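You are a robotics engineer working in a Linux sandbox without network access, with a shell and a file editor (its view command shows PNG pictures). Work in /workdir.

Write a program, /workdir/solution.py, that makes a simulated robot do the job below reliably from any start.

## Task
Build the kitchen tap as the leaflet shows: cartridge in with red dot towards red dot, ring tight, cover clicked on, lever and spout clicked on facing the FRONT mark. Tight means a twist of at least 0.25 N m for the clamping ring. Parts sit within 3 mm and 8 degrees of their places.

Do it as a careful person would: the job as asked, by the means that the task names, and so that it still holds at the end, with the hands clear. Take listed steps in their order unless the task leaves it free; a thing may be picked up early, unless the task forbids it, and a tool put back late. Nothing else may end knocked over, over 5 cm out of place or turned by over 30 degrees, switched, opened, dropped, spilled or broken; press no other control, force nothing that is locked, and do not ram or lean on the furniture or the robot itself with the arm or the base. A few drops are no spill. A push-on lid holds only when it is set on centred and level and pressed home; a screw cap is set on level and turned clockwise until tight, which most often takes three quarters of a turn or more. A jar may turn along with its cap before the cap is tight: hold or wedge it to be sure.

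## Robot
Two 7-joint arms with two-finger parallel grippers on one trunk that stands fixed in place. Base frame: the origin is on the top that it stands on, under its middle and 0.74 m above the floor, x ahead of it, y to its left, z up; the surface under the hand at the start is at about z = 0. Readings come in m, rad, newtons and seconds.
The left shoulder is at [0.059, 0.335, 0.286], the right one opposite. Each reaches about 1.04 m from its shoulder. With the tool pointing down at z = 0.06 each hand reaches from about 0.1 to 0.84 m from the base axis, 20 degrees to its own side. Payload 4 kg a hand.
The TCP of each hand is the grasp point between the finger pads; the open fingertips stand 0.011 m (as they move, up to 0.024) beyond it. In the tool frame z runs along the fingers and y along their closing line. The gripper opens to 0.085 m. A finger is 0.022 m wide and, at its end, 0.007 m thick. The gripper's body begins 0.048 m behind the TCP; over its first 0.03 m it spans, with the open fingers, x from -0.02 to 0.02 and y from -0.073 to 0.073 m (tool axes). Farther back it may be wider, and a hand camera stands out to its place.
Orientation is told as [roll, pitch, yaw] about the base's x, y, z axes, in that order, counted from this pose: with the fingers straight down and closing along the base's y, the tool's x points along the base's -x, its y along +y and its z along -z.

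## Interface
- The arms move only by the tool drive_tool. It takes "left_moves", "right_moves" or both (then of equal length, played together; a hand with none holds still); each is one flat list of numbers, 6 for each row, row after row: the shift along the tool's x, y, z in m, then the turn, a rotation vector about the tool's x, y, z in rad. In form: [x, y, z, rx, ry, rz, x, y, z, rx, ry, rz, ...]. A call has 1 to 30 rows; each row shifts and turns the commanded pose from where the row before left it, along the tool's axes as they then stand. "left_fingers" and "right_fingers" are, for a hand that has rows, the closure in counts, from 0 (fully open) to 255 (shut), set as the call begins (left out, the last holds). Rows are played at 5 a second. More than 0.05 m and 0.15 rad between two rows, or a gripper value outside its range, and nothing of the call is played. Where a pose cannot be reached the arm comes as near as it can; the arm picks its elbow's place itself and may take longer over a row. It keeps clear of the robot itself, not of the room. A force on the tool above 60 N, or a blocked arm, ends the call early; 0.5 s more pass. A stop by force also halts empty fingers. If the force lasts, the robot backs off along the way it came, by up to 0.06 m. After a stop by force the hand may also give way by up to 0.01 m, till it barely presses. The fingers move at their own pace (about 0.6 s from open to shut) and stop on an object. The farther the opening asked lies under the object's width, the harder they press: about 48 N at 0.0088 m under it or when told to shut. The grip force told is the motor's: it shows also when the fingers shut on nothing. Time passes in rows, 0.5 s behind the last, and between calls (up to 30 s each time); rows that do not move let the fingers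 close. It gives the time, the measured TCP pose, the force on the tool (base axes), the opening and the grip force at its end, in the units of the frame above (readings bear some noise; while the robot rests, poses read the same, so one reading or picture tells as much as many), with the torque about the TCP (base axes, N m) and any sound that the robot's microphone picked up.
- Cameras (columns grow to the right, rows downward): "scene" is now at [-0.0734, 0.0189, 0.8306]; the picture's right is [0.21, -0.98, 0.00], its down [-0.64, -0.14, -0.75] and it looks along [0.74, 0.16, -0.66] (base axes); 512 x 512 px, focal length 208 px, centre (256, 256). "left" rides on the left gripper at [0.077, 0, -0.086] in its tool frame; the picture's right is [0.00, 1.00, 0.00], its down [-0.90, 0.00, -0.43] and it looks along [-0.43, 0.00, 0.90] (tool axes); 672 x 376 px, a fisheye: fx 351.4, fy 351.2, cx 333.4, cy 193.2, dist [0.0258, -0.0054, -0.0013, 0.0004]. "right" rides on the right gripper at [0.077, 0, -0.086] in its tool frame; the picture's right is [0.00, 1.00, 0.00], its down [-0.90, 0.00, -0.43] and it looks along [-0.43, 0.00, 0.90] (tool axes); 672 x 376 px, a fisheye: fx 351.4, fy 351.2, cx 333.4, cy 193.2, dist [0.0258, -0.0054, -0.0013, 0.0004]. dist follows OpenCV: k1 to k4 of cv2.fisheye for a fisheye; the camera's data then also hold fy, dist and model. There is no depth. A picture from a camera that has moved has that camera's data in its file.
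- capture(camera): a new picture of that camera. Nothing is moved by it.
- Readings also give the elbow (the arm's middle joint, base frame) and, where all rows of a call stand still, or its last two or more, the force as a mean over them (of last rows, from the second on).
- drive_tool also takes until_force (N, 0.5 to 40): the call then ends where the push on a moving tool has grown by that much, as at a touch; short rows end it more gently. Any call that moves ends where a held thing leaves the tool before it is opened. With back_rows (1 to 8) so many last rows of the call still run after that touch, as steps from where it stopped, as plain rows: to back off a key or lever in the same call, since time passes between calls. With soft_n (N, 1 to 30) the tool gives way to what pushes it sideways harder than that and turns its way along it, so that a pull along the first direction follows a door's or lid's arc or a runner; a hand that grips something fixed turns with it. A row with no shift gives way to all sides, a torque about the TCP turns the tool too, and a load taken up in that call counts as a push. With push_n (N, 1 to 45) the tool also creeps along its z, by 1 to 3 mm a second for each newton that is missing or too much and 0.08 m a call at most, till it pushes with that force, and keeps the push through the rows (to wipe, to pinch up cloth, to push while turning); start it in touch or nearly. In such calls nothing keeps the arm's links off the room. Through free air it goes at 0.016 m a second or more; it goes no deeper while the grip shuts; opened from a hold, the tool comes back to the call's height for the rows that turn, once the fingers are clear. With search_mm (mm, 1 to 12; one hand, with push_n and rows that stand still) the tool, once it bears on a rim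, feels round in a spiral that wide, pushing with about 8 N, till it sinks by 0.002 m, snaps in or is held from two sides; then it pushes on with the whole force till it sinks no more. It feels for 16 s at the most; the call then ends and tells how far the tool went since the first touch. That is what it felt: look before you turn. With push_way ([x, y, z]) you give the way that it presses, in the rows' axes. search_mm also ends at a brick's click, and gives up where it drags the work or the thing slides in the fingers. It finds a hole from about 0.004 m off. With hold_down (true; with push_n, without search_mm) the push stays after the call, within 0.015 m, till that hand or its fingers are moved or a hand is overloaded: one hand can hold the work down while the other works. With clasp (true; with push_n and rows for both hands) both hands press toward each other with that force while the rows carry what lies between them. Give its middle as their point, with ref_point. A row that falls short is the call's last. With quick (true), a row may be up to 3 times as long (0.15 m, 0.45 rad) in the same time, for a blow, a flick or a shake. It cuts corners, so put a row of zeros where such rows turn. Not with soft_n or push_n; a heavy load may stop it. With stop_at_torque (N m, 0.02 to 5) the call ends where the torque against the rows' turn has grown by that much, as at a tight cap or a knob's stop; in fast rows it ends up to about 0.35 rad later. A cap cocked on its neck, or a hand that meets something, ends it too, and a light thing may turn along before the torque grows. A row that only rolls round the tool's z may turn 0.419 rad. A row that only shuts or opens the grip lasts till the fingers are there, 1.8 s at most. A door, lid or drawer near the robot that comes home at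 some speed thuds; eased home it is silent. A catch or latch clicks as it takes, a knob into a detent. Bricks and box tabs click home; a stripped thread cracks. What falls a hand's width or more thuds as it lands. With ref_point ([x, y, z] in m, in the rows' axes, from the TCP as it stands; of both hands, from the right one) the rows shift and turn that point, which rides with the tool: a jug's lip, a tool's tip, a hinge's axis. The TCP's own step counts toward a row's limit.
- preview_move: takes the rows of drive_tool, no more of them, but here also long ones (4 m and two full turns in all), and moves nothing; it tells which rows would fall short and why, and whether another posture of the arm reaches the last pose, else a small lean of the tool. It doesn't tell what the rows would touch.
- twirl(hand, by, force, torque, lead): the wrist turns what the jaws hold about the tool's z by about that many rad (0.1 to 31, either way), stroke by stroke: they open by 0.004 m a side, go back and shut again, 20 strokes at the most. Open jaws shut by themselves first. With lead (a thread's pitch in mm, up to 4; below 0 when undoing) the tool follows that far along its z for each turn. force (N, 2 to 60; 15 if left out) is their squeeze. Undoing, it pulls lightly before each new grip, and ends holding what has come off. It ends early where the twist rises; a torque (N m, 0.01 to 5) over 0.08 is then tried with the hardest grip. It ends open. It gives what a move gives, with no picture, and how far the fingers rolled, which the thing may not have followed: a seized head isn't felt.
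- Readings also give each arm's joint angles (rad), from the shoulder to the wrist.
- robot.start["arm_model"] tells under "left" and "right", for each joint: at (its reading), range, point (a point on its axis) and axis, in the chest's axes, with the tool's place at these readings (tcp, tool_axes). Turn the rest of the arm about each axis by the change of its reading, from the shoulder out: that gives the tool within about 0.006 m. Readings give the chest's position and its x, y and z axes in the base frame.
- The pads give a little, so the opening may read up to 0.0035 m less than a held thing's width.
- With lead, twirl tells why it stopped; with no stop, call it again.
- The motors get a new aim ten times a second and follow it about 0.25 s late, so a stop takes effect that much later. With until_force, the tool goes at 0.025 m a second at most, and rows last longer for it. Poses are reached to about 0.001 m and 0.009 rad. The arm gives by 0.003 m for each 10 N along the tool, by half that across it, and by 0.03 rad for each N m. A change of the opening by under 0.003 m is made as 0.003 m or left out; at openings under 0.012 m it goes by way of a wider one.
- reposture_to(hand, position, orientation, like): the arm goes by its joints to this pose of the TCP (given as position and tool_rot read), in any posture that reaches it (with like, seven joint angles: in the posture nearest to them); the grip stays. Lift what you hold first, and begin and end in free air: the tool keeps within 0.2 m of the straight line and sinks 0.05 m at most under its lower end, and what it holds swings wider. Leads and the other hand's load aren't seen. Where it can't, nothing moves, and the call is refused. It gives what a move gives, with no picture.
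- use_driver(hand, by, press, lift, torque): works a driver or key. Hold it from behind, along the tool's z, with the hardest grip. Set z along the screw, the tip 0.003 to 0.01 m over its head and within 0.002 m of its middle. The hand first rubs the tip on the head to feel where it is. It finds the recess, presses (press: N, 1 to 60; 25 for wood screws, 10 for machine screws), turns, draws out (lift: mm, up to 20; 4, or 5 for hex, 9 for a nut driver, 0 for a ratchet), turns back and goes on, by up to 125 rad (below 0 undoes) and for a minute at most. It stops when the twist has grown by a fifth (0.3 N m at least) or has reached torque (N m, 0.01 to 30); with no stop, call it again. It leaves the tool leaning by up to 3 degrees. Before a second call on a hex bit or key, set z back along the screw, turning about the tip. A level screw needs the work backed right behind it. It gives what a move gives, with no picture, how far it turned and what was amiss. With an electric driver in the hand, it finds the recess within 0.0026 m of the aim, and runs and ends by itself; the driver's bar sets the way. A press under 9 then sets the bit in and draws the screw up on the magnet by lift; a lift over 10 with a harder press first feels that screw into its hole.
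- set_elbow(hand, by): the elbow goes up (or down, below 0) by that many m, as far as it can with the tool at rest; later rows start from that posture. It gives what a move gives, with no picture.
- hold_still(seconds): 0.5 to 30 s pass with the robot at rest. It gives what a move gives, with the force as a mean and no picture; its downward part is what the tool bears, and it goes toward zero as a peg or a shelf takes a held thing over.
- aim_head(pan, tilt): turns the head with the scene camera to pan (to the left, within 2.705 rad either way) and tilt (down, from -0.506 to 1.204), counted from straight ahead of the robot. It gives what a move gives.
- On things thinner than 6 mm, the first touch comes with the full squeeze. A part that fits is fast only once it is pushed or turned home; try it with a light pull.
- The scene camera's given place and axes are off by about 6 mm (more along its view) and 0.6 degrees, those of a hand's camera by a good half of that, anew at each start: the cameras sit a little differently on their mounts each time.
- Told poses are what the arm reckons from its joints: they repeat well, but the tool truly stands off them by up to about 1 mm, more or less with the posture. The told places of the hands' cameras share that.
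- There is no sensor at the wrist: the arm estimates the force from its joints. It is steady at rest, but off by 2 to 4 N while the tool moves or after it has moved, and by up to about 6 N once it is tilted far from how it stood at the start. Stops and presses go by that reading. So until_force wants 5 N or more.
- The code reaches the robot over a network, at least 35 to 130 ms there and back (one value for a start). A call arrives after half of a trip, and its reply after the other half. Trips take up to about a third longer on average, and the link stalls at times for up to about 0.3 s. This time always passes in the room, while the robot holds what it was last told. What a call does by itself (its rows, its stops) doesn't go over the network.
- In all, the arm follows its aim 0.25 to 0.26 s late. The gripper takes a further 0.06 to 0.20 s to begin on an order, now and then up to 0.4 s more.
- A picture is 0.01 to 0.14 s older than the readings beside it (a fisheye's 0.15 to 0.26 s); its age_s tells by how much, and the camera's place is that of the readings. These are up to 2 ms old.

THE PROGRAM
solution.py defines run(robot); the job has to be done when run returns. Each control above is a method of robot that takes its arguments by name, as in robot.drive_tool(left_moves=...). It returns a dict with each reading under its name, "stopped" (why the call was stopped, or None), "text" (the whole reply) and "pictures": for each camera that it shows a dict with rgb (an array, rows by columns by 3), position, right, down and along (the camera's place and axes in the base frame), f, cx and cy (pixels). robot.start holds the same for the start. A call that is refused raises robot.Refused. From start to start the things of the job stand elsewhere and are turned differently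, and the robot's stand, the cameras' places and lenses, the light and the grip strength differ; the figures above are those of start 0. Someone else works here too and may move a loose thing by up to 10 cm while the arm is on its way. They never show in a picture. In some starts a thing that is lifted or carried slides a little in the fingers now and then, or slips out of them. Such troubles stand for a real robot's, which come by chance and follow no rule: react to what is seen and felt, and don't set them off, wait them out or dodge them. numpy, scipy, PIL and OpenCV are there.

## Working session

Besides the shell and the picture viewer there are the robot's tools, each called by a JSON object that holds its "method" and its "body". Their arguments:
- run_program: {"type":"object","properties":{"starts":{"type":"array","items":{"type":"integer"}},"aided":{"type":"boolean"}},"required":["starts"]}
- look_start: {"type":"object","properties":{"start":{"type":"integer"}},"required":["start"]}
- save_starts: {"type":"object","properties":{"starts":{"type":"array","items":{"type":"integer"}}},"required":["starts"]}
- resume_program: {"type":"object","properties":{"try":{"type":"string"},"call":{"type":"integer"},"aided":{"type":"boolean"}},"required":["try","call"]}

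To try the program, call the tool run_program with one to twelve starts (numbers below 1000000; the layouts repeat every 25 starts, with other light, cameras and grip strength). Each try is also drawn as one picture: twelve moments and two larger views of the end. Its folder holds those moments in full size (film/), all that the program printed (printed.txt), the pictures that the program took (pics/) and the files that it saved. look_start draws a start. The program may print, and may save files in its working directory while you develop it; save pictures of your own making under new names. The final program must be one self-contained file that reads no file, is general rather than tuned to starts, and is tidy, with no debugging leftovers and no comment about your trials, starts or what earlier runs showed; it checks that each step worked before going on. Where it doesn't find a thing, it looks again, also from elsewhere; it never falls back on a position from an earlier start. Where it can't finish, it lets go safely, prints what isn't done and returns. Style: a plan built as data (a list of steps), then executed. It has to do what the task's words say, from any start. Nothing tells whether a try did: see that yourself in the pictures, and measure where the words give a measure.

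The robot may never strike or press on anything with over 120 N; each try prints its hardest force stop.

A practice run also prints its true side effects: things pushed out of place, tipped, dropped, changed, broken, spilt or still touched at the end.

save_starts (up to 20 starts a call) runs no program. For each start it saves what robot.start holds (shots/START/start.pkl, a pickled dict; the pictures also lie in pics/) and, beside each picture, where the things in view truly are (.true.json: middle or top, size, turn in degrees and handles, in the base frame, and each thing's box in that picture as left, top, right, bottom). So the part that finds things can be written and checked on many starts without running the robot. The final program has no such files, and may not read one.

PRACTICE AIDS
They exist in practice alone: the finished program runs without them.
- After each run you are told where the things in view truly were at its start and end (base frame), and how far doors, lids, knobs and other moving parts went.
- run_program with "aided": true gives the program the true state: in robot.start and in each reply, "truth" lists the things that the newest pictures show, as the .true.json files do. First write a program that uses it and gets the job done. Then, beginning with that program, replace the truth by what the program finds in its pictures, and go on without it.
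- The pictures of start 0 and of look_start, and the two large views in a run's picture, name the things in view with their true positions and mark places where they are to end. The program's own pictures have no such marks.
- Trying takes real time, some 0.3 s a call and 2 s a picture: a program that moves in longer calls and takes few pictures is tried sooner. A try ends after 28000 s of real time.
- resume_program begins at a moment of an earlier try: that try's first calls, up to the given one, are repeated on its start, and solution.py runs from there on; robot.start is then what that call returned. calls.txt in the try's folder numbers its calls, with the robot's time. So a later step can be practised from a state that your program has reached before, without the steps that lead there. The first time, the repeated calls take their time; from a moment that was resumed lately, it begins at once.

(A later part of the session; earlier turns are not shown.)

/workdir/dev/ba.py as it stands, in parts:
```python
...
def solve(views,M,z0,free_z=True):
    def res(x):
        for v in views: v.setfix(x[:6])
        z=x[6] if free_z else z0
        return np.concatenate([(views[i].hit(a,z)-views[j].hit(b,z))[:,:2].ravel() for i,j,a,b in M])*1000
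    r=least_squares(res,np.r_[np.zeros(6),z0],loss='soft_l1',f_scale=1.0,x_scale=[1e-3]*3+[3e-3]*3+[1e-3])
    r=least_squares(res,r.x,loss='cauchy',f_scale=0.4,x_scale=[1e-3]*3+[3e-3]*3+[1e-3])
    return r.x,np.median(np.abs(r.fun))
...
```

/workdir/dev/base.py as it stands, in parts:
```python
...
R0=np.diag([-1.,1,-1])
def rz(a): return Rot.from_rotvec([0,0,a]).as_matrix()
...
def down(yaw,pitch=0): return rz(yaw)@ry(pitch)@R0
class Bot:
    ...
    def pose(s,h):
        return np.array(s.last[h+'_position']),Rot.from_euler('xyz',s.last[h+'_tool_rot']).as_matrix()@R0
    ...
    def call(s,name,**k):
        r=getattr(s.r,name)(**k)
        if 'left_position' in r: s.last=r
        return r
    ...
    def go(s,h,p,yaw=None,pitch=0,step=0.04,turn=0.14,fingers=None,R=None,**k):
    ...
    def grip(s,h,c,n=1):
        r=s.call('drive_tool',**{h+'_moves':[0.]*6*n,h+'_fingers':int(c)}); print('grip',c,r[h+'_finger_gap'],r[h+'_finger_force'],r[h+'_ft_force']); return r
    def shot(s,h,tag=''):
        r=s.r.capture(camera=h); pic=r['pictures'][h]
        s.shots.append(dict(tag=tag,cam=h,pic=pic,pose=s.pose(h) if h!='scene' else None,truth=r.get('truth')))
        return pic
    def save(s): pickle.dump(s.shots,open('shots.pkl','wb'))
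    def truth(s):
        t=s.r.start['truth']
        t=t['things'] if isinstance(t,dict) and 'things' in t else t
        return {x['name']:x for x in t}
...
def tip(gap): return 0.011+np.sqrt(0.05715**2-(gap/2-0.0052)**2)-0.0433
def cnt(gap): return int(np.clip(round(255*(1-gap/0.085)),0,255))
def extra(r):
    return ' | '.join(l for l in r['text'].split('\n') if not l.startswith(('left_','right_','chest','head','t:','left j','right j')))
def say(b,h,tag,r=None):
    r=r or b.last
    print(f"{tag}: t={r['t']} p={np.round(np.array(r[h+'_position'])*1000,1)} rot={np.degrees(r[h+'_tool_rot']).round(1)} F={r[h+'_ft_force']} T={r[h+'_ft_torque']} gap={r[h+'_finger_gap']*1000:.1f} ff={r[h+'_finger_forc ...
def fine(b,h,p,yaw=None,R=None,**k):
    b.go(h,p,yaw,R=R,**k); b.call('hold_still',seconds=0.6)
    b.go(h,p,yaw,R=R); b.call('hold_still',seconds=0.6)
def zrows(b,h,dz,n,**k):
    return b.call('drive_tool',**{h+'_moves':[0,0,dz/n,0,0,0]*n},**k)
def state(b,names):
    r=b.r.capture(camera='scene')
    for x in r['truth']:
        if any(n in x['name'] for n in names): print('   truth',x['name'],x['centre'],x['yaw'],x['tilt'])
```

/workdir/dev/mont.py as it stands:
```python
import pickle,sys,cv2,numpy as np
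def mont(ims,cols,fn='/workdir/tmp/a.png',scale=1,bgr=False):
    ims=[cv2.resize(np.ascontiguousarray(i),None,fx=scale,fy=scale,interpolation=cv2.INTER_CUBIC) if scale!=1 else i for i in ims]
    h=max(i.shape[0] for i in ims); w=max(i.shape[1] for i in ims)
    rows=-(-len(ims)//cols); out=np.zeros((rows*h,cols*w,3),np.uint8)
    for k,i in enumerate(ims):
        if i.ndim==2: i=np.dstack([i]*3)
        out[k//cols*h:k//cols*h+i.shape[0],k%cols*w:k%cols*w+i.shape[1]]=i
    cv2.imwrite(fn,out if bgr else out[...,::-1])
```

{"method": "resume_program", "body": {"try": "runs/011_start41", "call": 63, "aided": true}}

```text
start 41: the program ran to its end; ended at 344 s after 178 calls; force stops 0; side effects: none; picture: runs/012_start41/film.png
truly, at the start (base frame, m): tap slab middle [0.507, -0.007, 0.047], turned 94.0 degrees; tap cartridge middle [0.518, -0.305, 0.052], turned 95.0 degrees; clamping ring middle [0.511, -0.221, 0.016], turned 95.0 degrees; tap cover middle [0.415, -0.271, 0.018], turned 95.0 degrees; tap lever middle [0.44, 0.199, 0.029], turned 85.0 degrees; tap spout middle [0.46, 0.288, 0.08], turned 85.0 degrees; valve parts board middle [0.46, -0.267, 0.009], turned 95.0 degrees; spout parts board middle [0.46, 0.243, 0.018], turned 85.0 degrees; tap leaflet middle [0.192, 0.003, 0.133], turned 89.0 degrees
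truly, at the end (base frame, m): tap slab middle [0.507, -0.007, 0.047], turned 94.0 degrees; tap cartridge middle [0.483, 0.044, 0.088], turned 94.0 degrees; tap cover middle [0.484, 0.044, 0.096], turned 95.0 degrees; tap lever middle [0.522, 0.046, 0.121], turned 94.0 degrees; tap spout middle [0.459, 0.288, 0.08], turned 84.0 degrees; valve parts board middle [0.46, -0.267, 0.009], turned 95.0 degrees; spout parts board middle [0.46, 0.243, 0.018], turned 85.0 degrees; tap leaflet middle [0.181, 0.003, 0.133], turned 92.0 degrees
   151.3 [-3.4, 1.7, -0.7] hardest press of base, trunk or arm so far: 34 N hardest press of base, trunk or arm so far: 34 N
   150.8 [-5.0, 1.9, 1.7] hardest press of base, trunk or arm so far: 34 N hardest press of base, trunk or arm so far: 34 N
   150.0 [-5.3, 2.1, 2.2] hardest press of base, trunk or arm so far: 34 N hardest press of base, trunk or arm so far: 34 N
   148.6 [-5.3, 2.1, 1.7] hardest press of base, trunk or arm so far: 34 N hardest press of base, trunk or arm so far: 34 N
   147.0 [-5.1, 2.6, 1.8] hardest press of base, trunk or arm so far: 34 N hardest press of base, trunk or arm so far: 34 N
   145.7 [-5.2, 2.8, 1.8] hardest press of base, trunk or arm so far: 34 N hardest press of base, trunk or arm so far: 34 N
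   144.3 [-5.2, 2.8, 1.5] hardest press of base, trunk or arm so far: 34 N hardest press of base, trunk or arm so far: 34 N
   143.1 [-5.1, 3.3, 1.8] hardest press of base, trunk or arm so far: 34 N hardest press of base, trunk or arm so far: 34 N
   140.7 [-4.7, 2.7, 0.1] hardest press of base, trunk or arm so far: 34 N hardest press of base, trunk or arm so far: 34 N
   139.8 [-4.8, 2.5, 0.9] hardest press of base, trunk or arm so far: 34 N hardest press of base, trunk or arm so far: 34 N
   139.6 [-5.5, 2.6, 2.9] hardest press of base, trunk or arm so far: 34 N hardest press of base, trunk or arm so far: 34 N
   139.5 [-6.6, 3.0, 6.5] hardest press of base, trunk or arm so far: 34 N hardest press of base, trunk or arm so far: 34 N
   139.4 [-7.1, 3.4, 8.6] hardest press of base, trunk or arm so far: 34 N hardest press of base, trunk or arm so far: 34 N
   139.4 [-8.3, 3.8, 12.3] hardest press of base, trunk or arm so far: 34 N hardest press of base, trunk or arm so far: 34 N
   139.3 [-8.8, 4.1, 14.1] hardest press of base, trunk or arm so far: 34 N hardest press of base, trunk or arm so far: 34 N
   139.3 [-9.7, 4.5, 17.9] hardest press of base, trunk or arm so far: 34 N hardest press of base, trunk or arm so far: 34 N
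   139.3 [-10.2, 4.8, 19.6] hardest press of base, trunk or arm so far: 34 N hardest press of base, trunk or arm so far: 34 N
   139.1 [-10.6, 4.9, 21.4] hardest press of base, trunk or arm so far: 34 N hardest press of base, trunk or arm so far: 34 N
   139.1 [-11.6, 5.3, 25.0] hardest press of base, trunk or arm so far: 34 N hardest press of base, trunk or arm so far: 34 N
   truth tap lever [0.522, 0.046, 0.121] 94.0 1
grip 105 0.0501 0.1 [-1.5, 1.2, -1.0]
   truth tap lever [0.522, 0.046, 0.121] 94.0 2
```

```bash
cd /workdir; sed 's/ hardest press of base, trunk or arm so far: \([0-9]*\) N/ HP\1/g; s/; the commanded pose now.*got//; s/the force on the tool changed by as much as was asked/F/' runs/012_start41/printed.txt | head -64 | cut -c1-210;  python3 - <<'E'
import sys; sys.path.insert(0,'dev')
from mont import *
S=pickle.load(open('runs/012_start41/shots.pkl','rb'))
mont([s['pic']['rgb'][110:,180:490] for s in S],6,scale=1)
E
```

```text
   136.9 [-4.0, -4.8, 15.8]  
   136.8 [-4.7, -5.6, 19.0]  
   136.8 [-5.5, -6.6, 22.5]  
   136.8 [-6.3, -7.6, 25.9]  
   136.8 [-7.3, -8.4, 29.2]  
   136.8 [-8.0, -9.3, 32.2]  
   136.8 [-8.8, -10.1, 35.5]  
   136.4 [-8.9, -11.0, 37.7]  
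   135.7 [-10.1, -10.3, 38.9]  
   truth tap cartridge [0.483, 0.044, 0.088] 94.0 1
grip 150 0.0347 0.0 [-0.7, -0.5, 0.0]
   truth tap cartridge [0.483, 0.044, 0.088] 94.0 0
grip 255 0.0456 41.0 [-0.6, -0.1, 0.8]
   truth clamping ring [0.483, 0.043, 0.137] 95.0 1
down: t=108.7 p=[483.1  43.2 115.7] rot=[ -0.1   0.2 -68.7] F=[1.2, 0.0, 1.4] T=[-0.09, 0.21, -0.02] gap=45.6 ff=40.5 stopped in row 10 (right hand): F
   truth clamping ring [0.483, 0.044, 0.098] 96.0 0
push: t=110.6 p=[483.1  43.2 115.7] rot=[ -0.1   0.2 -68.7] F=[0.1, -1.2, 6.1] T=[-0.11, 0.26, -0.02] gap=45.6 ff=40.6 
twirl: t=176.9 p=[483.4  43.4 113.1] rot=[ 0.  -0.2 31.2] F=[1.7, 1.1, 0.7] T=[-0.21, 0.37, 0.0] gap=67.5 ff=0.0 fingers rolled: 17.104 | strokes: 6
   truth tap slab [0.507, -0.007, 0.047] 94.0 0
   truth tap cartridge [0.483, 0.044, 0.088] 94.0 0
   truth clamping ring [0.483, 0.044, 0.094] -163.0 0
twirl: t=203.3 p=[482.9  43.1 113. ] rot=[1.000e-01 1.000e-01 1.587e+02] F=[0.3, 0.0, -0.8] T=[0.05, 0.06, 0.08] gap=67.5 ff=0.1 fingers rolled: 1.658 | strokes: 3 | stopped: the twist at the wrist rose to the 
   truth tap slab [0.507, -0.007, 0.047] 94.0 0
   truth tap cartridge [0.483, 0.044, 0.087] 94.0 0
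   truth clamping ring [0.483, 0.044, 0.093] 87.0 0
   truth clamping ring [0.483, 0.044, 0.093] 87.0 0
grip 255 0.0515 41.3 [1.5, 0.0, -0.1]
   truth tap cover [0.484, 0.044, 0.139] 95.0 0
down: t=230.5 p=[483.9  44.  123.6] rot=[ -0.1  -0.1 -68.7] F=[-0.8, 0.4, -0.2] T=[-0.18, 0.04, 0.12] gap=51.5 ff=40.5 stopped in row 9 (right hand): F
   truth tap cover [0.484, 0.044, 0.108] 95.0 1
   123.1 [-0.5, 0.4, 0.0]  
   121.4 [-0.3, -0.1, 0.1]  
   120.3 [-0.2, 0.1, 0.3]  
   118.6 [0.6, 0.1, 0.2]  
   117.2 [0.4, 0.6, 0.3]  
   115.2 [0.9, -0.1, -0.6]  
   113.9 [-0.1, 0.6, -0.6]  
   112.9 [0.4, 0.4, 0.1]  
   112.4 [-1.8, -0.9, 3.3]  
   112.2 [-1.4, -1.5, 5.3]  
   112.2 [-3.1, -2.3, 7.4]  
   112.1 [-2.5, -2.6, 8.8]  
   112.1 [-3.2, -3.6, 12.1]  
   112.1 [-3.3, -2.8, 13.3]  
   112.0 [-4.6, -5.0, 17.1]  
   truth tap cover [0.484, 0.044, 0.096] 95.0 0
grip 45 0.0703 0.0 [1.5, -0.2, 1.1]
   truth tap cover [0.484, 0.044, 0.096] 95.0 0
grip 255 0.026 41.2 [-1.1, 0.4, 0.0]
   truth tap lever [0.523, 0.047, 0.146] 94.0 2
down: t=298.9 p=[483.6  43.4 154.7] rot=[0.1 0.1 4.2] F=[-2.1, 1.2, 0.3] T=[-0.23, -0.17, 0.19] gap=26.0 ff=40.9 HP34 | stopped in row 4 (left hand): F
   truth tap lever [0.523, 0.046, 0.136] 94.0 2
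   154.2 [-3.0, 0.6, 2.6] HP34 HP34
   151.3 [-3.4, 1.7, -0.7] HP34 HP34
   150.8 [-5.0, 1.9, 1.7] HP34 HP34
   150.0 [-5.3, 2.1, 2.2] HP34 HP34
   148.6 [-5.3, 2.1, 1.7] HP34 HP34
   147.0 [-5.1, 2.6, 1.8] HP34 HP34
   145.7 [-5.2, 2.8, 1.8] HP34 HP34
   144.3 [-5.2, 2.8, 1.5] HP34 HP34
   143.1 [-5.1, 3.3, 1.8] HP34 HP34
   140.7 [-4.7, 2.7, 0.1] HP34 HP34
   139.8 [-4.8, 2.5, 0.9] HP34 HP34
   139.6 [-5.5, 2.6, 2.9] HP34 HP34
```

View /workdir/tmp/a.png

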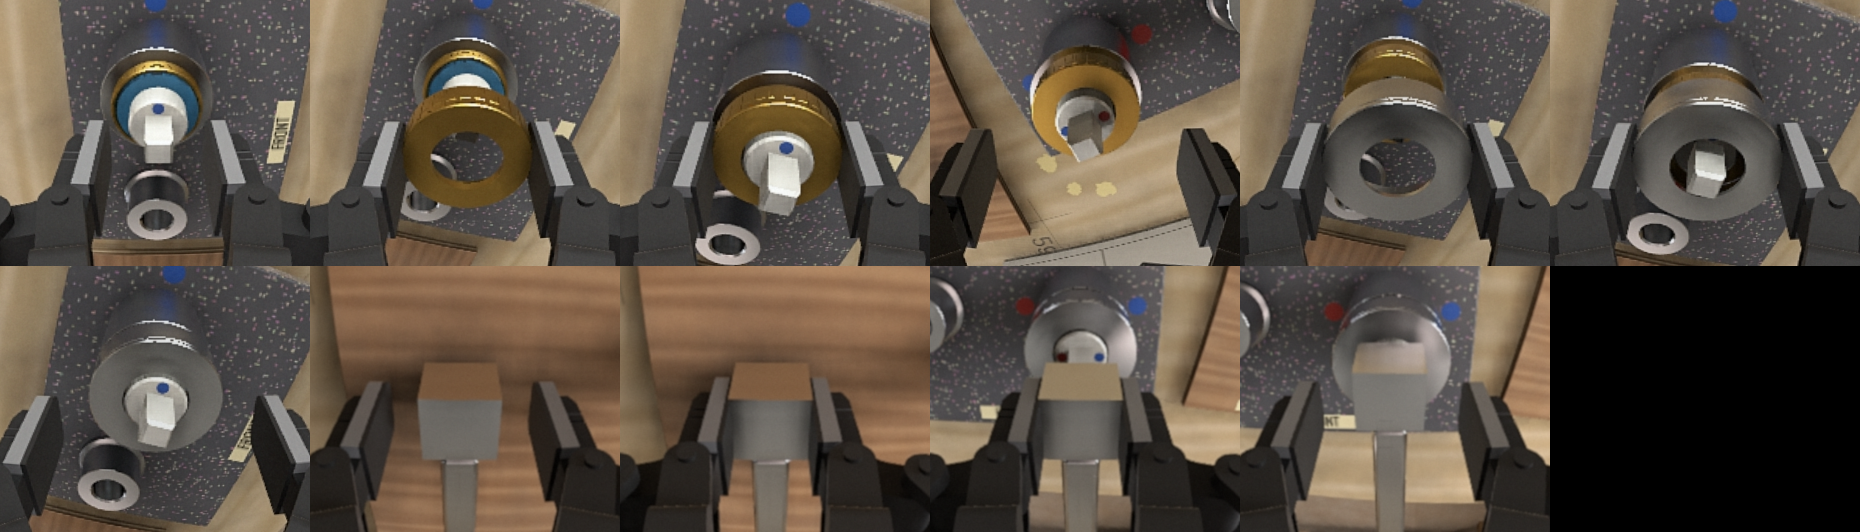

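```bash
cd /workdir; ls runs/012_start41/film; awk '$2>245 && $2<300' runs/012_start41/calls.txt | tr '\n' ';'; python3 - <<'E'
import sys,glob; sys.path.insert(0,'dev')
from mont import *
f=sorted(glob.glob('runs/012_start41/film/*'))
ims=[cv2.imread(x) for x in f[8:12]]; print(ims[0].shape)
mont(ims,2,scale=640/ims[0].shape[1],bgr=True)
E
```

```text
00_19s.png
01_42s.png
02_65s.png
03_77s.png
04_88s.png
05_106s.png
06_203s.png
07_218s.png
08_256s.png
09_281s.png
10_315s.png
11_344s.png
151 245.1 s drive_tool;152 246.2 s hold_still;153 247.0 s drive_tool;154 248.2 s hold_still;155 249.0 s drive_tool;156 250.1 s hold_still;157 250.9 s drive_tool;158 252.1 s hold_still;159 252.9 s drive_tool;160 254.0 s hold_still;161 254.9 s drive_tool;162 256.0 s hold_still;163 256.8 s drive_tool;164 257.9 s hold_still;165 258.7 s drive_tool;166 259.9 s hold_still;167 260.0 s capture;168 262.0 s drive_tool;169 263.3 s drive_tool;170 264.9 s hold_still;171 265.0 s capture;172 265.1 s capture;173 267.1 s drive_tool;174 270.3 s drive_tool;175 276.9 s drive_tool;176 280.7 s drive_tool;177 283.0 s drive_tool;178 283.9 s drive_tool;179 285.1 s hold_still;180 287.4 s drive_tool;181 288.6 s hold_still;182 288.7 s capture;183 290.0 s drive_tool;184 290.1 s capture;185 291.5 s drive_tool;186 293.1 s drive_tool;187 293.9 s drive_tool;188 295.1 s hold_still;189 296.0 s drive_tool;190 297.2 s hold_still;191 297.3 s capture;192 297.4 s capture;193 298.9 s drive_tool;194 299.0 s capture;195 299.8 s drive_tool;(400, 640, 3)
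```

View /workdir/tmp/a.png

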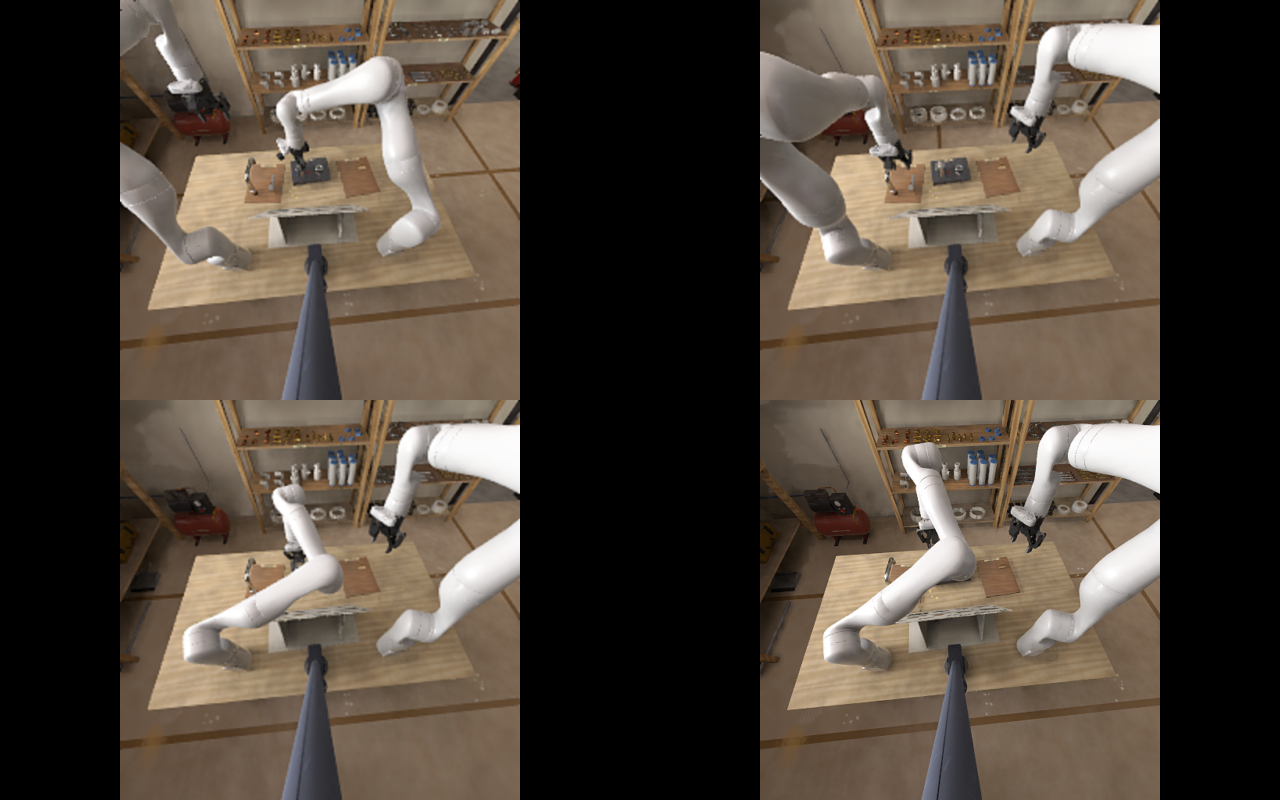

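```bash
cd /workdir
cat > dev/kin.py <<'E'
import numpy as np
from scipy.spatial.transform import Rotation as Rot
class Kin:
    def __init__(s,start,h):
        m=start['arm_model'][h]; A=np.array(start['chest axes']).T; c=np.array(start['chest position'])
        s.at=np.array(m['at']); s.lim=np.array(m['range']); s.pt=c+np.array(m['point'])@A.T; s.ax=np.array(m['axis'])@A.T; s.ax/=np.linalg.norm(s.ax,axis=1,keepdims=True)
        s.tcp=c+A@m['tcp']; s.R=A@np.array(m['tool_axes']).T; s.h=h
    def fk(s,q):
        R=np.eye(3); t=np.zeros(3); P=[];A=[]
        for i in range(7):
            P.append(R@s.pt[i]+t); A.append(R@s.ax[i]); Q=Rot.from_rotvec(s.ax[i]*(q[i]-s.at[i])).as_matrix()
            t=t+R@(s.pt[i]-Q@s.pt[i]); R=R@Q
        return R@s.tcp+t,R@s.R,np.array(P),np.array(A)
    def swivel(s,P):
        u=P[5]-P[1]; u/=np.linalg.norm(u); left=np.cross([0,0,1.],u); left/=np.linalg.norm(left); up=np.cross(u,left); e=P[3]-P[1]
        return np.arctan2(e@left,e@up)
    def ik(s,p,R,sw,q):
        q=np.array(q,float)
        for it in range(60):
            t,Q,P,A=s.fk(q); s0=s.swivel(P)
            e=np.r_[p-t,Rot.from_matrix(R@Q.T).as_rotvec(),sw-s0]
            if np.abs(e).max()<1e-4: return q
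            J=np.vstack([np.cross(A,t-P).T,A.T,[(s.swivel(s.fk(q+1e-4*np.eye(7)[i])[2])-s0)/1e-4 if i<4 else 0 for i in range(7)]])
            d=np.linalg.solve(J.T@J+1e-5*np.eye(7),J.T@e); q+=d*min(1,0.4/np.abs(d).max())
        return None
E
python3 - <<'E'
import sys,pickle; sys.path.insert(0,'dev')
from kin import *
np.set_printoptions(precision=2,suppress=True,linewidth=150)
for s in range(25):
    d=pickle.load(open(f'shots/{s}/start.pkl','rb')); o=[]
    for h in ('left','right'):
        k=Kin(d,h); t,R,P,A=k.fk(k.at); o.append(f"{k.at} sw {np.degrees(k.swivel(P)):.0f}")
    print(s,*o)
d=pickle.load(open(f'shots/0/start.pkl','rb'))
for h in ('left','right'):
    k=Kin(d,h); t,R,P,A=k.fk(np.zeros(7)); np.set_printoptions(precision=4); print(np.c_[P,A]); print(t,R.ravel())
E
```

```text
0 [-0.14  0.29 -0.72  1.58  0.19  1.34  2.55] sw 14 [-0.43  0.57 -1.07  1.53  0.51  1.34  2.46] sw -34
1 [-0.39  0.43 -0.91  1.42  0.34  1.45  2.63] sw 25 [-0.48  0.52 -1.14  1.41  0.47  1.5   2.51] sw -35
2 [ 0.07  0.25 -0.46  1.44  0.11  1.48  2.61] sw 9 [-0.58  0.54 -1.21  1.49  0.5   1.46  2.5 ] sw -37
3 [ 0.06  0.26 -0.48  1.49  0.12  1.41  2.6 ] sw 9 [-0.47  0.55 -1.12  1.49  0.5   1.41  2.47] sw -35
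4 [ 0.05  0.32 -0.54  1.54  0.17  1.33  2.53] sw 12 [-0.15  0.26 -0.71  1.45  0.17  1.49  2.58] sw -14
5 [-0.4   0.57 -1.03  1.53  0.5   1.32  2.45] sw 33 [-0.03  0.34 -0.67  1.51  0.21  1.36  2.48] sw -15
6 [ 2.3  -0.75  1.37  1.54  0.74  1.72  2.29] sw 64 [ 0.11  0.35 -0.5   1.57  0.17  1.26  2.51] sw -12
7 [-0.5   0.57 -1.14  1.54  0.52  1.37  2.46] sw 36 [ 0.77  0.57  1.29  1.57 -0.55  1.42 -2.58] sw 39
8 [-0.28  0.45 -0.81  1.41  0.33  1.42  2.61] sw 23 [-0.26  0.32 -0.93  1.44  0.25  1.51  2.49] sw -20
9 [-0.1   0.23 -0.62  1.49  0.14  1.46  2.62] sw 11 [ 0.01  0.38 -0.68  1.51  0.24  1.34  2.44] sw -17
10 [-0.02  0.24 -0.54  1.49  0.12  1.45  2.62] sw 10 [-0.67  0.58 -1.06  1.59  0.52  1.28  2.67] sw -34
11 [-0.25  0.36 -0.98  1.42  0.3   1.52  2.42] sw 24 [-0.24  0.21 -0.73  1.51  0.14  1.47  2.65] sw -11
12 [-0.62  0.59 -1.34  1.47  0.57  1.53  2.44] sw 43 [ 0.11  0.4  -0.59  1.52  0.23  1.29  2.42] sw -16
13 [-0.07  0.31 -0.7   1.44  0.2   1.47  2.51] sw 15 [-0.35  0.49 -0.88  1.54  0.39  1.29  2.56] sw -26
14 [-0.12  0.23 -0.62  1.48  0.13  1.48  2.63] sw 11 [ 0.43  0.2  -0.3   1.52  0.06  1.42  2.41] sw -5
15 [-0.08  0.23 -0.6   1.48  0.13  1.47  2.63] sw 10 [ 0.17  0.34 -0.47  1.39  0.15  1.44  2.51] sw -12
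16 [-0.01  0.27 -0.57  1.5   0.14  1.42  2.58] sw 11 [-0.57  0.57 -1.23  1.53  0.54  1.42  2.45] sw -39
17 [-0.25  0.5  -0.8   1.49  0.37  1.3   2.56] sw 24 [-0.19  0.31 -0.85  1.41  0.23  1.52  2.5 ] sw -19
18 [-0.25  0.55 -0.89  1.43  0.43  1.36  2.48] sw 29 [-0.08  0.31 -0.69  1.54  0.2   1.36  2.52] sw -15
19 [-0.31  0.55 -0.96  1.44  0.45  1.38  2.48] sw 31 [-0.4   0.43 -0.92  1.42  0.34  1.46  2.63] sw -25
20 [-0.62  0.47 -1.46  1.53  0.47  1.56  2.3 ] sw 38 [-0.23  0.3  -0.85  1.5   0.23  1.44  2.51] sw -17
21 [-0.24  0.3  -0.8   1.68  0.23  1.25  2.54] sw 16 [ 0.14  0.38 -0.55  1.45  0.2   1.37  2.45] sw -14
22 [ 0.01  0.4  -0.68  1.56  0.26  1.27  2.42] sw 17 [-0.43  0.42 -0.9   1.48  0.33  1.4   2.66] sw -24
23 [-0.39  0.44 -0.89  1.48  0.34  1.38  2.63] sw 24 [-0.13  0.3  -0.75  1.45  0.2   1.48  2.52] sw -16
24 [-0.58  0.61 -1.31  1.5   0.59  1.48  2.41] sw 43 [-0.37  0.44 -0.86  1.49  0.33  1.37  2.63] sw -24
[[ 0.0603  0.33    0.1575  0.      0.     -1.    ]
 [ 0.0603  0.3353  0.2858  0.0005  1.      0.    ]
 [ 0.0603  0.3417  0.4962 -0.     -0.      1.    ]
 [ 0.0603  0.3353  0.7066  0.0005  1.     -0.    ]
 [ 0.0603  0.3289  0.9151  0.      0.      1.    ]
 [ 0.0603  0.3288  1.021   0.0005  1.     -0.    ]
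 [ 0.0603  0.3286  1.1885  0.0002  0.0001  1.    ]]
[0.0603 0.3286 1.3305] [-1.     -0.0005  0.0002  0.0005 -1.      0.0001  0.0002  0.0002  1.    ]
[[ 0.0601 -0.33    0.1575  0.      0.      1.    ]
 [ 0.06   -0.3354  0.2858  0.0004  1.      0.    ]
 [ 0.0601 -0.3417  0.4962 -0.0001 -0.     -1.    ]
 [ 0.06   -0.3354  0.7066  0.0004  1.     -0.    ]
 [ 0.06   -0.329   0.915  -0.0001 -0.     -1.    ]
 [ 0.06   -0.3288  1.021   0.0002  1.     -0.0001]
 [ 0.0601 -0.3286  1.1885 -0.     -0.0001 -1.    ]]
[ 0.0601 -0.3286  1.3305] [-1.     -0.0002  0.      0.0002 -1.      0.0001  0.      0.0001  1.    ]
```

```bash
cd /workdir; cp shots/16/start.pkl tmp/s16.pkl; python3 - <<'E'
import pickle
d=pickle.load(open('/workdir/tmp/s16.pkl','rb'))
open('/workdir/dev/model16.py','w').write('MODEL='+repr({k:d[k] for k in ('arm_model','chest axes','chest position')})+'\n')
E
sed -i "s/'head','t:','left j','right j'/'head','t:','left j','right j','hardest'/" dev/base.py
cat >> dev/base.py <<'E'
def repost(b,h,p,yaw,sw=0.25,R=None):
    k=Kin(MODEL,h); R=down(yaw) if R is None else R; sg=1 if h=='left' else -1; az=np.arctan2(p[1]-sg*.33,p[0]-.06); rel=(yaw-az)%(2*np.pi)
    q=k.ik(np.array(p),R,sg*sw,[-sg*az-0.5,0.5,-0.6,1.6,0.3,1.2,sg*(np.pi-rel)])
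    t0=b.last['t']; r=b.call('reposture_to',hand=h,position=[float(x) for x in p],orientation=[float(x) for x in Rot.from_matrix(R@R0).as_euler('xyz')],like=[float(x) for x in q])
    print('repost',round(r['t']-t0,1),'s want',q.round(2),'got',r[h+'_joint angles'],((b.pose(h)[0]-p)*1000).round(1),extra(r))
E
cat > dev/e6.py <<'E'
def run(robot):
    b=Bot(robot); h='right'
    b.call('hold_still',seconds=0.5)
    a=np.radians(94); loc=lambda x,y:np.array([.507,-.007])+rz(a)[:2,:2]@[x,y]
    body=loc(.052,.02); sock=loc(-.048,.02)
    for f in (20,30,40):
        zrows(b,h,0,6,push_n=f,soft_n=3); say(b,h,f'push{f}'); state(b,['cover'])
    zrows(b,h,-0.015,3); say(b,h,'back'); zrows(b,h,-0.01,3); say(b,h,'back');state(b,['cover'])
    b.grip(h,cnt(0.07)); zrows(b,h,-0.04,3); state(b,['cover'])
    b.go(h,[*body,0.25]); repost(b,h,[0.4,-0.3,0.3],-2)
    h='left'; y=a+np.pi/2
    ca=np.radians(85); hub=np.array([.44,.199])+rz(ca)[:2,:2]@[0,0.0385]; y0=ca+np.pi/2
    repost(b,h,[*hub,0.22],y0); b.grip(h,cnt(0.05)); fine(b,h,[*hub,0.024+tip(0.026)],y0); b.shot(h); b.grip(h,255); b.shot(h)
    b.go(h,[*hub,0.2],y0); repost(b,h,[*body,0.2],y); fine(b,h,[*body,0.165],y); b.shot(h); state(b,['lever'])
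    zrows(b,h,0,10,push_n=8,search_mm=4); say(b,h,'search'); state(b,['lever'])
    for f in (20,30,40):
        zrows(b,h,0,8,push_n=f,soft_n=3); say(b,h,f'push{f}'); state(b,['lever'])
    b.grip(h,cnt(0.05)); zrows(b,h,-0.04,3); b.call('hold_still',seconds=1); b.shot(h); state(b,['lever'])
    b.go(h,[*body,0.25])
    f=np.array([np.sin(ca),-np.cos(ca)]); base=np.array([.46,.288])-f*0.0655
    # grip riser under the bend, tool leaning with the spout
    tilt=np.radians(3); zg=0.125; g=np.r_[base+f*(zg-0.035)*np.tan(tilt),zg]; Rg=Rot.from_rotvec(np.cross([0,0,1],[*f,0])*tilt).as_matrix()@down(y0)
    repost(b,h,g-Rg[:,2]*0.1,y0,R=Rg); fine(b,h,g,R=Rg); b.shot(h); b.grip(h,255); b.shot(h); say(b,h,'grip'); state(b,['spout'])
    zrows(b,h,-0.04,8); say(b,h,'out'); zrows(b,h,-0.06,4); state(b,['spout']); b.shot(h)
    repost(b,h,[*sock,0.24],y); fine(b,h,[*sock,0.19],y); b.shot(h); state(b,['spout'])
    zrows(b,h,0,10,push_n=8,search_mm=4); say(b,h,'search'); state(b,['spout'])
    for f in (20,30,40):
        zrows(b,h,0,8,push_n=f,soft_n=3); say(b,h,f'push{f}'); state(b,['spout'])
    b.grip(h,cnt(0.05)); zrows(b,h,-0.06,3); b.call('hold_still',seconds=1); b.shot(h); state(b,['spout'])
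    b.save()
E
cat dev/model16.py dev/kin.py dev/base.py dev/e6.py > solution.py
```

```text
(no output)
```

{"method": "resume_program", "body": {"try": "runs/012_start41", "call": 166, "aided": true}}

```text
start 41: the program ran to its end; ended at 386 s after 79 calls; force stops 0; side effects: none; picture: runs/013_start41/film.png
truly, at the start (base frame, m): tap slab middle [0.507, -0.007, 0.047], turned 94.0 degrees; tap cartridge middle [0.518, -0.305, 0.052], turned 95.0 degrees; clamping ring middle [0.511, -0.221, 0.016], turned 95.0 degrees; tap cover middle [0.415, -0.271, 0.018], turned 95.0 degrees; tap lever middle [0.44, 0.199, 0.029], turned 85.0 degrees; tap spout middle [0.46, 0.288, 0.08], turned 85.0 degrees; valve parts board middle [0.46, -0.267, 0.009], turned 95.0 degrees; spout parts board middle [0.46, 0.243, 0.018], turned 85.0 degrees; tap leaflet middle [0.192, 0.003, 0.133], turned 89.0 degrees
truly, at the end (base frame, m): tap slab middle [0.507, -0.007, 0.047], turned 94.0 degrees; tap cartridge middle [0.483, 0.044, 0.088], turned 94.0 degrees; tap cover middle [0.483, 0.044, 0.096], turned 100.0 degrees; tap lever middle [0.491, 0.223, 0.021], turned -125.0 degrees; tap spout middle [0.563, -0.014, 0.032], turned 128.0 degrees; valve parts board middle [0.46, -0.267, 0.009], turned 95.0 degrees; tap leaflet middle [0.192, 0.003, 0.133], turned 89.0 degrees; spout parts board middle [0.459, 0.243, 0.018], turned 85.0 degrees
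  truth tap lever [0.491, 0.223, 0.021] -125.0 180
push30: t=326.9 p=[487.7  46.  149.8] rot=[   0.3    0.  -176.2] F=[-3.0, 2.3, 29.1] T=[-0.49, -0.05, 0.06] gap=0.0 ff=30.6 
   truth tap lever [0.491, 0.223, 0.021] -125.0 180
push40: t=329.3 p=[487.9  46.3 149.7] rot=[   1.1   -0.6 -176.2] F=[-2.1, 3.2, 40.0] T=[-0.45, 0.05, 0.03] gap=0.0 ff=30.6 
   truth tap lever [0.491, 0.223, 0.021] -125.0 180
grip 105 0.0501 0.0 [-1.9, -0.2, -1.3]
   truth tap lever [0.491, 0.223, 0.021] -125.0 180
repost 3.0 s want [-0.48  0.31 -0.74  1.87  0.22  1.1  -0.26] got [-0.469, 0.3, -0.723, 1.873, 0.211, 1.098, -0.248] [0.  0.4 0.4] 
grip 255 0.0207 40.7 [-1.0, 0.5, -0.6]
grip: t=345.0 p=[399.6 293.5 125.2] rot=[ -0.3  -3.2 175. ] F=[-1.0, 0.5, -0.6] T=[-0.18, -0.2, 0.1] gap=20.7 ff=40.7 
   truth tap spout [0.459, 0.288, 0.081] 85.0 3
   truth spout parts board [0.46, 0.243, 0.018] 85.0 0
out: t=347.5 p=[401.6 293.1 164.8] rot=[ -0.4  -3.3 175. ] F=[-1.4, -0.4, -2.9] T=[0.0, -0.19, -0.13] gap=20.7 ff=40.8 
   truth tap spout [0.461, 0.288, 0.175] 85.0 8
   truth spout parts board [0.459, 0.243, 0.018] 85.0 0
repost 3.7 s want [ 0.58  0.72 -0.33  1.06  0.22  1.39 -0.94] got [0.581, 0.717, -0.314, 1.061, 0.206, 1.388, -0.929] [-0.1  0.3 -0.5] 
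   truth tap spout [0.551, -0.052, 0.143] 94.0 4
   truth spout parts board [0.459, 0.243, 0.018] 85.0 0
search: t=375.0 p=[488.9 -58.7 179.5] rot=[   0.9    0.8 -175.9] F=[1.1, -2.0, 4.5] T=[-0.29, -0.36, 0.1] gap=20.7 ff=40.6 the left tool went since the first touch: [-0.0019, -0.0021, -0.0001]
   truth tap spout [0.546, -0.055, 0.127] 94.0 10
   truth spout parts board [0.459, 0.243, 0.018] 85.0 0
push20: t=377.3 p=[490.5 -59.3 179.5] rot=[ 5.000e-01  1.000e-01 -1.761e+02] F=[1.8, -0.2, 17.1] T=[-0.2, -0.28, 0.16] gap=20.7 ff=40.9 
   truth tap spout [0.547, -0.055, 0.126] 94.0 11
   truth spout parts board [0.459, 0.243, 0.018] 85.0 0
push30: t=379.7 p=[492.3 -59.4 179.1] rot=[   0.3   -0.2 -176. ] F=[1.9, 1.1, 28.4] T=[-0.13, -0.13, 0.1] gap=20.7 ff=40.5 
   truth tap spout [0.548, -0.055, 0.125] 94.0 12
   truth spout parts board [0.459, 0.243, 0.018] 85.0 0
push40: t=382.0 p=[501.7 -57.9 172.7] rot=[   0.7    1.4 -175.9] F=[7.2, 0.8, 34.6] T=[-0.33, -0.26, 0.05] gap=20.7 ff=40.5 
   truth tap spout [0.554, -0.054, 0.117] 94.0 19
   truth spout parts board [0.459, 0.243, 0.018] 85.0 0
grip 105 0.0501 0.0 [-0.7, 0.6, 0.5]
   truth tap spout [0.563, -0.014, 0.032] 128.0 86
   truth spout parts board [0.459, 0.243, 0.018] 85.0 0
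```

```bash
cd /workdir; sed 's/; the commanded pose now.*got//; s/the force on the tool changed by as much as was asked/F/' runs/013_start41/printed.txt | head -22 | cut -c1-260;  python3 - <<'E'
import sys; sys.path.insert(0,'dev')
from mont import *
S=pickle.load(open('runs/013_start41/shots.pkl','rb'))
mont([s['pic']['rgb'][:,170:500] for s in S],5,scale=1)
E
```

```text
push20: t=262.8 p=[483.3  43.7 111.9] rot=[  0.6   0.  -68.7] F=[-0.9, -1.4, 19.1] T=[-0.01, 0.26, 0.09] gap=51.5 ff=40.8 
   truth tap cover [0.484, 0.044, 0.096] 95.0 0
push30: t=265.0 p=[483.3  43.8 107. ] rot=[  0.5   0.1 -68.9] F=[-2.5, -3.2, 29.6] T=[-0.06, 0.48, 0.07] gap=51.2 ff=40.0 
   truth tap cover [0.483, 0.044, 0.096] 99.0 0
push40: t=266.9 p=[483.3  43.8 107.1] rot=[  0.5   0.3 -68.9] F=[-0.5, -1.2, 39.0] T=[-0.16, 0.69, 0.07] gap=51.2 ff=39.4 
   truth tap cover [0.483, 0.044, 0.096] 99.0 0
back: t=268.3 p=[483.   43.4 106.6] rot=[  0.2   0.4 -68.9] F=[5.4, 5.2, 15.2] T=[-0.24, 0.47, 0.12] gap=51.2 ff=38.9 
back: t=269.5 p=[482.5  43.1 106.8] rot=[  0.3   0.3 -68.9] F=[9.5, 9.3, -1.1] T=[-0.03, 0.26, 0.14] gap=51.2 ff=39.1 
   truth tap cover [0.483, 0.043, 0.096] 99.0 0
grip 45 0.07 0.0 [0.0, 0.9, 1.6]
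   truth tap cover [0.483, 0.044, 0.096] 100.0 0
repost 3.9 s want [-0.79  0.22 -1.04  1.75  0.2   1.28  0.84] got [-0.761, 0.199, -0.998, 1.758, 0.175, 1.274, 0.862] [ 0.1 -0.1  0.4] 
repost 10.9 s want [-0.21  0.32 -0.72  1.87  0.24  1.04 -0.52] got [-0.178, 0.304, -0.677, 1.876, 0.223, 1.035, -0.501] [-0.  -0.2  0.4] 
grip 105 0.0504 0.1 [-1.7, 0.5, -0.6]
grip 255 0.026 41.1 [-1.0, -0.3, 0.3]
repost 2.2 s want [ 0.36  0.6  -0.39  1.43  0.24  1.16 -0.85] got [0.363, 0.602, -0.384, 1.424, 0.229, 1.159, -0.843] [ 0.1 -0.6  0.1] 
   truth tap lever [0.491, 0.223, 0.021] -125.0 180
search: t=322.3 p=[487.7  45.8 150. ] rot=[  -0.2    0.  -176.2] F=[-4.7, 2.5, 6.5] T=[-0.47, -0.09, 0.05] gap=0.0 ff=32.2 the left tool went since the first touch: [0.0041, 0.0026, 0.0]
   truth tap lever [0.491, 0.223, 0.021] -125.0 180
push20: t=324.6 p=[487.5  46.  149.9] rot=[   0.2    0.5 -176.2] F=[-2.9, 2.6, 19.8] T=[-0.52, -0.01, 0.02] gap=0.0 ff=30.9 
   truth tap lever [0.491, 0.223, 0.021] -125.0 180
push30: t=326.9 p=[487.7  46.  149.8] rot=[   0.3    0.  -176.2] F=[-3.0, 2.3, 29.1] T=[-0.49, -0.05, 0.06] gap=0.0 ff=30.6 
```

View /workdir/tmp/a.png

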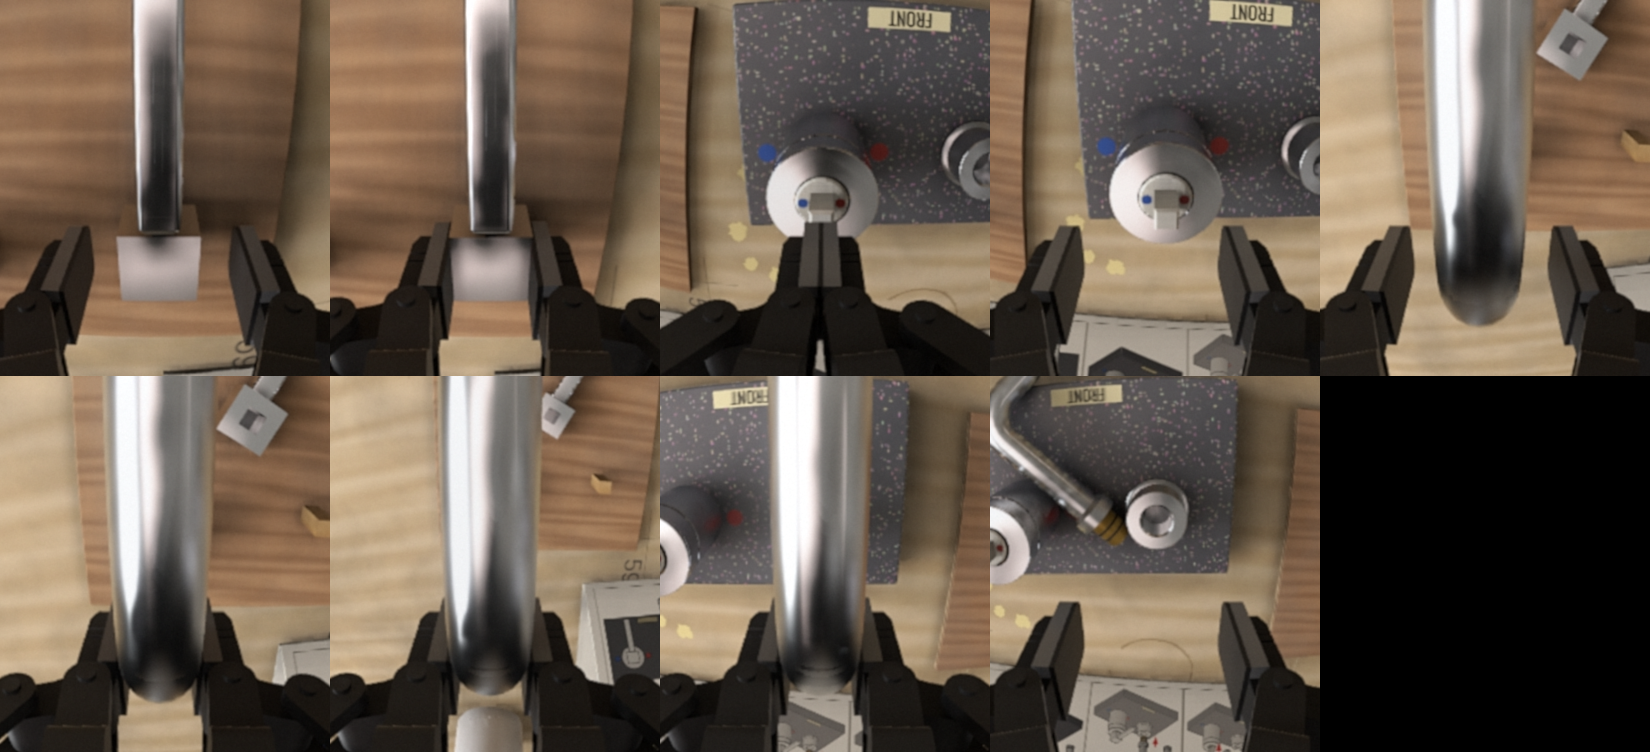

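```bash
cd /workdir
cat > dev/e7.py <<'E'
def pull(b,h,f,n=8):
    b.call('hold_still',seconds=0.5); z0=b.pose(h)[0][2]; f0=b.last[h+'_ft_force'][2]
    for i in range(n):
        zrows(b,h,-0.0015,1); r=b.call('hold_still',seconds=0.5); print('   pull',round((b.pose(h)[0][2]-z0)*1000,1),round(r[h+'_ft_force'][2]-f0,1),extra(r),end=';')
        if r[h+'_ft_force'][2]-f0<-f: break
    print()
def run(robot):
    b=Bot(robot); T=b.truth()
    S=T['tap slab']; a=np.radians(S['yaw']); loc=lambda x,y:np.array(S['centre'][:2])+rz(a)[:2,:2]@[x,y]
    body=loc(.052,.02); sock=loc(-.048,.02)
    b.go('right',[0.45,-0.3,0.3])
    h='left'; y=a+np.pi/2; C=T['tap spout']; ca=np.radians(C['yaw']); y0=ca+np.pi/2
    f=np.array([np.sin(ca),-np.cos(ca)]); base=np.array(C['centre'][:2])-f*0.0655
    tilt=np.radians(3); Q=Rot.from_rotvec(np.cross([0,0,1],[*f,0])*tilt).as_matrix(); Rg=Q@down(y0)
    gx,gz=0.03,0.133+0.002
    g=np.r_[base,0.035]+Q@np.r_[f*gx,gz-0.026]
    repost(b,h,g-Rg[:,2]*0.1,y0,R=Rg); b.grip(h,cnt(0.045)); fine(b,h,g,R=Rg); b.grip(h,255); say(b,h,'grip'); state(b,['tap spout'])
    zrows(b,h,-0.04,10); say(b,h,'out'); state(b,['tap spout']); zrows(b,h,-0.04,4); state(b,['tap spout'])
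    f2=np.array([np.sin(a),-np.cos(a)])
    repost(b,h,[*(sock+f2*gx),0.24],y); fine(b,h,[*(sock+f2*gx),0.066+gz+0.004],y); state(b,['tap spout'])
    print('want centre',sock+f2*0.062)
    if b.last['left_finger_gap']<0.01: return
    for i in range(24):
        r0=zrows(b,h,0.0015,1); r=b.call('hold_still',seconds=0.5); print('  ',round((r[h+'_position'][2]-gz)*1000,1),r[h+'_ft_force'],extra(r0),extra(r))
        if r[h+'_ft_force'][2]>9: break
    state(b,['tap spout']); b.grip(h,cnt(0.045)); zrows(b,h,-0.05,3); state(b,['tap spout'])
    b.grip(h,255); fine(b,h,[*(sock+f2*0.018),0.235],y); zrows(b,h,0.04,8,until_force=8); say(b,h,'touch')
    for F in (10,20,30,40):
        zrows(b,h,0,8,push_n=F); say(b,h,f'push{F}'); state(b,['tap spout'])
    zrows(b,h,-0.05,3); b.grip(h,cnt(0.045)); fine(b,h,[*(sock+f2*0.005),0.16],y); b.grip(h,255); pull(b,h,8); state(b,['tap spout'])
E
cat dev/kin.py dev/base.py dev/e7.py | sed 's/Kin(MODEL,h)/Kin(b.r.start,h)/' > solution.py
```

```text
(no output)
```

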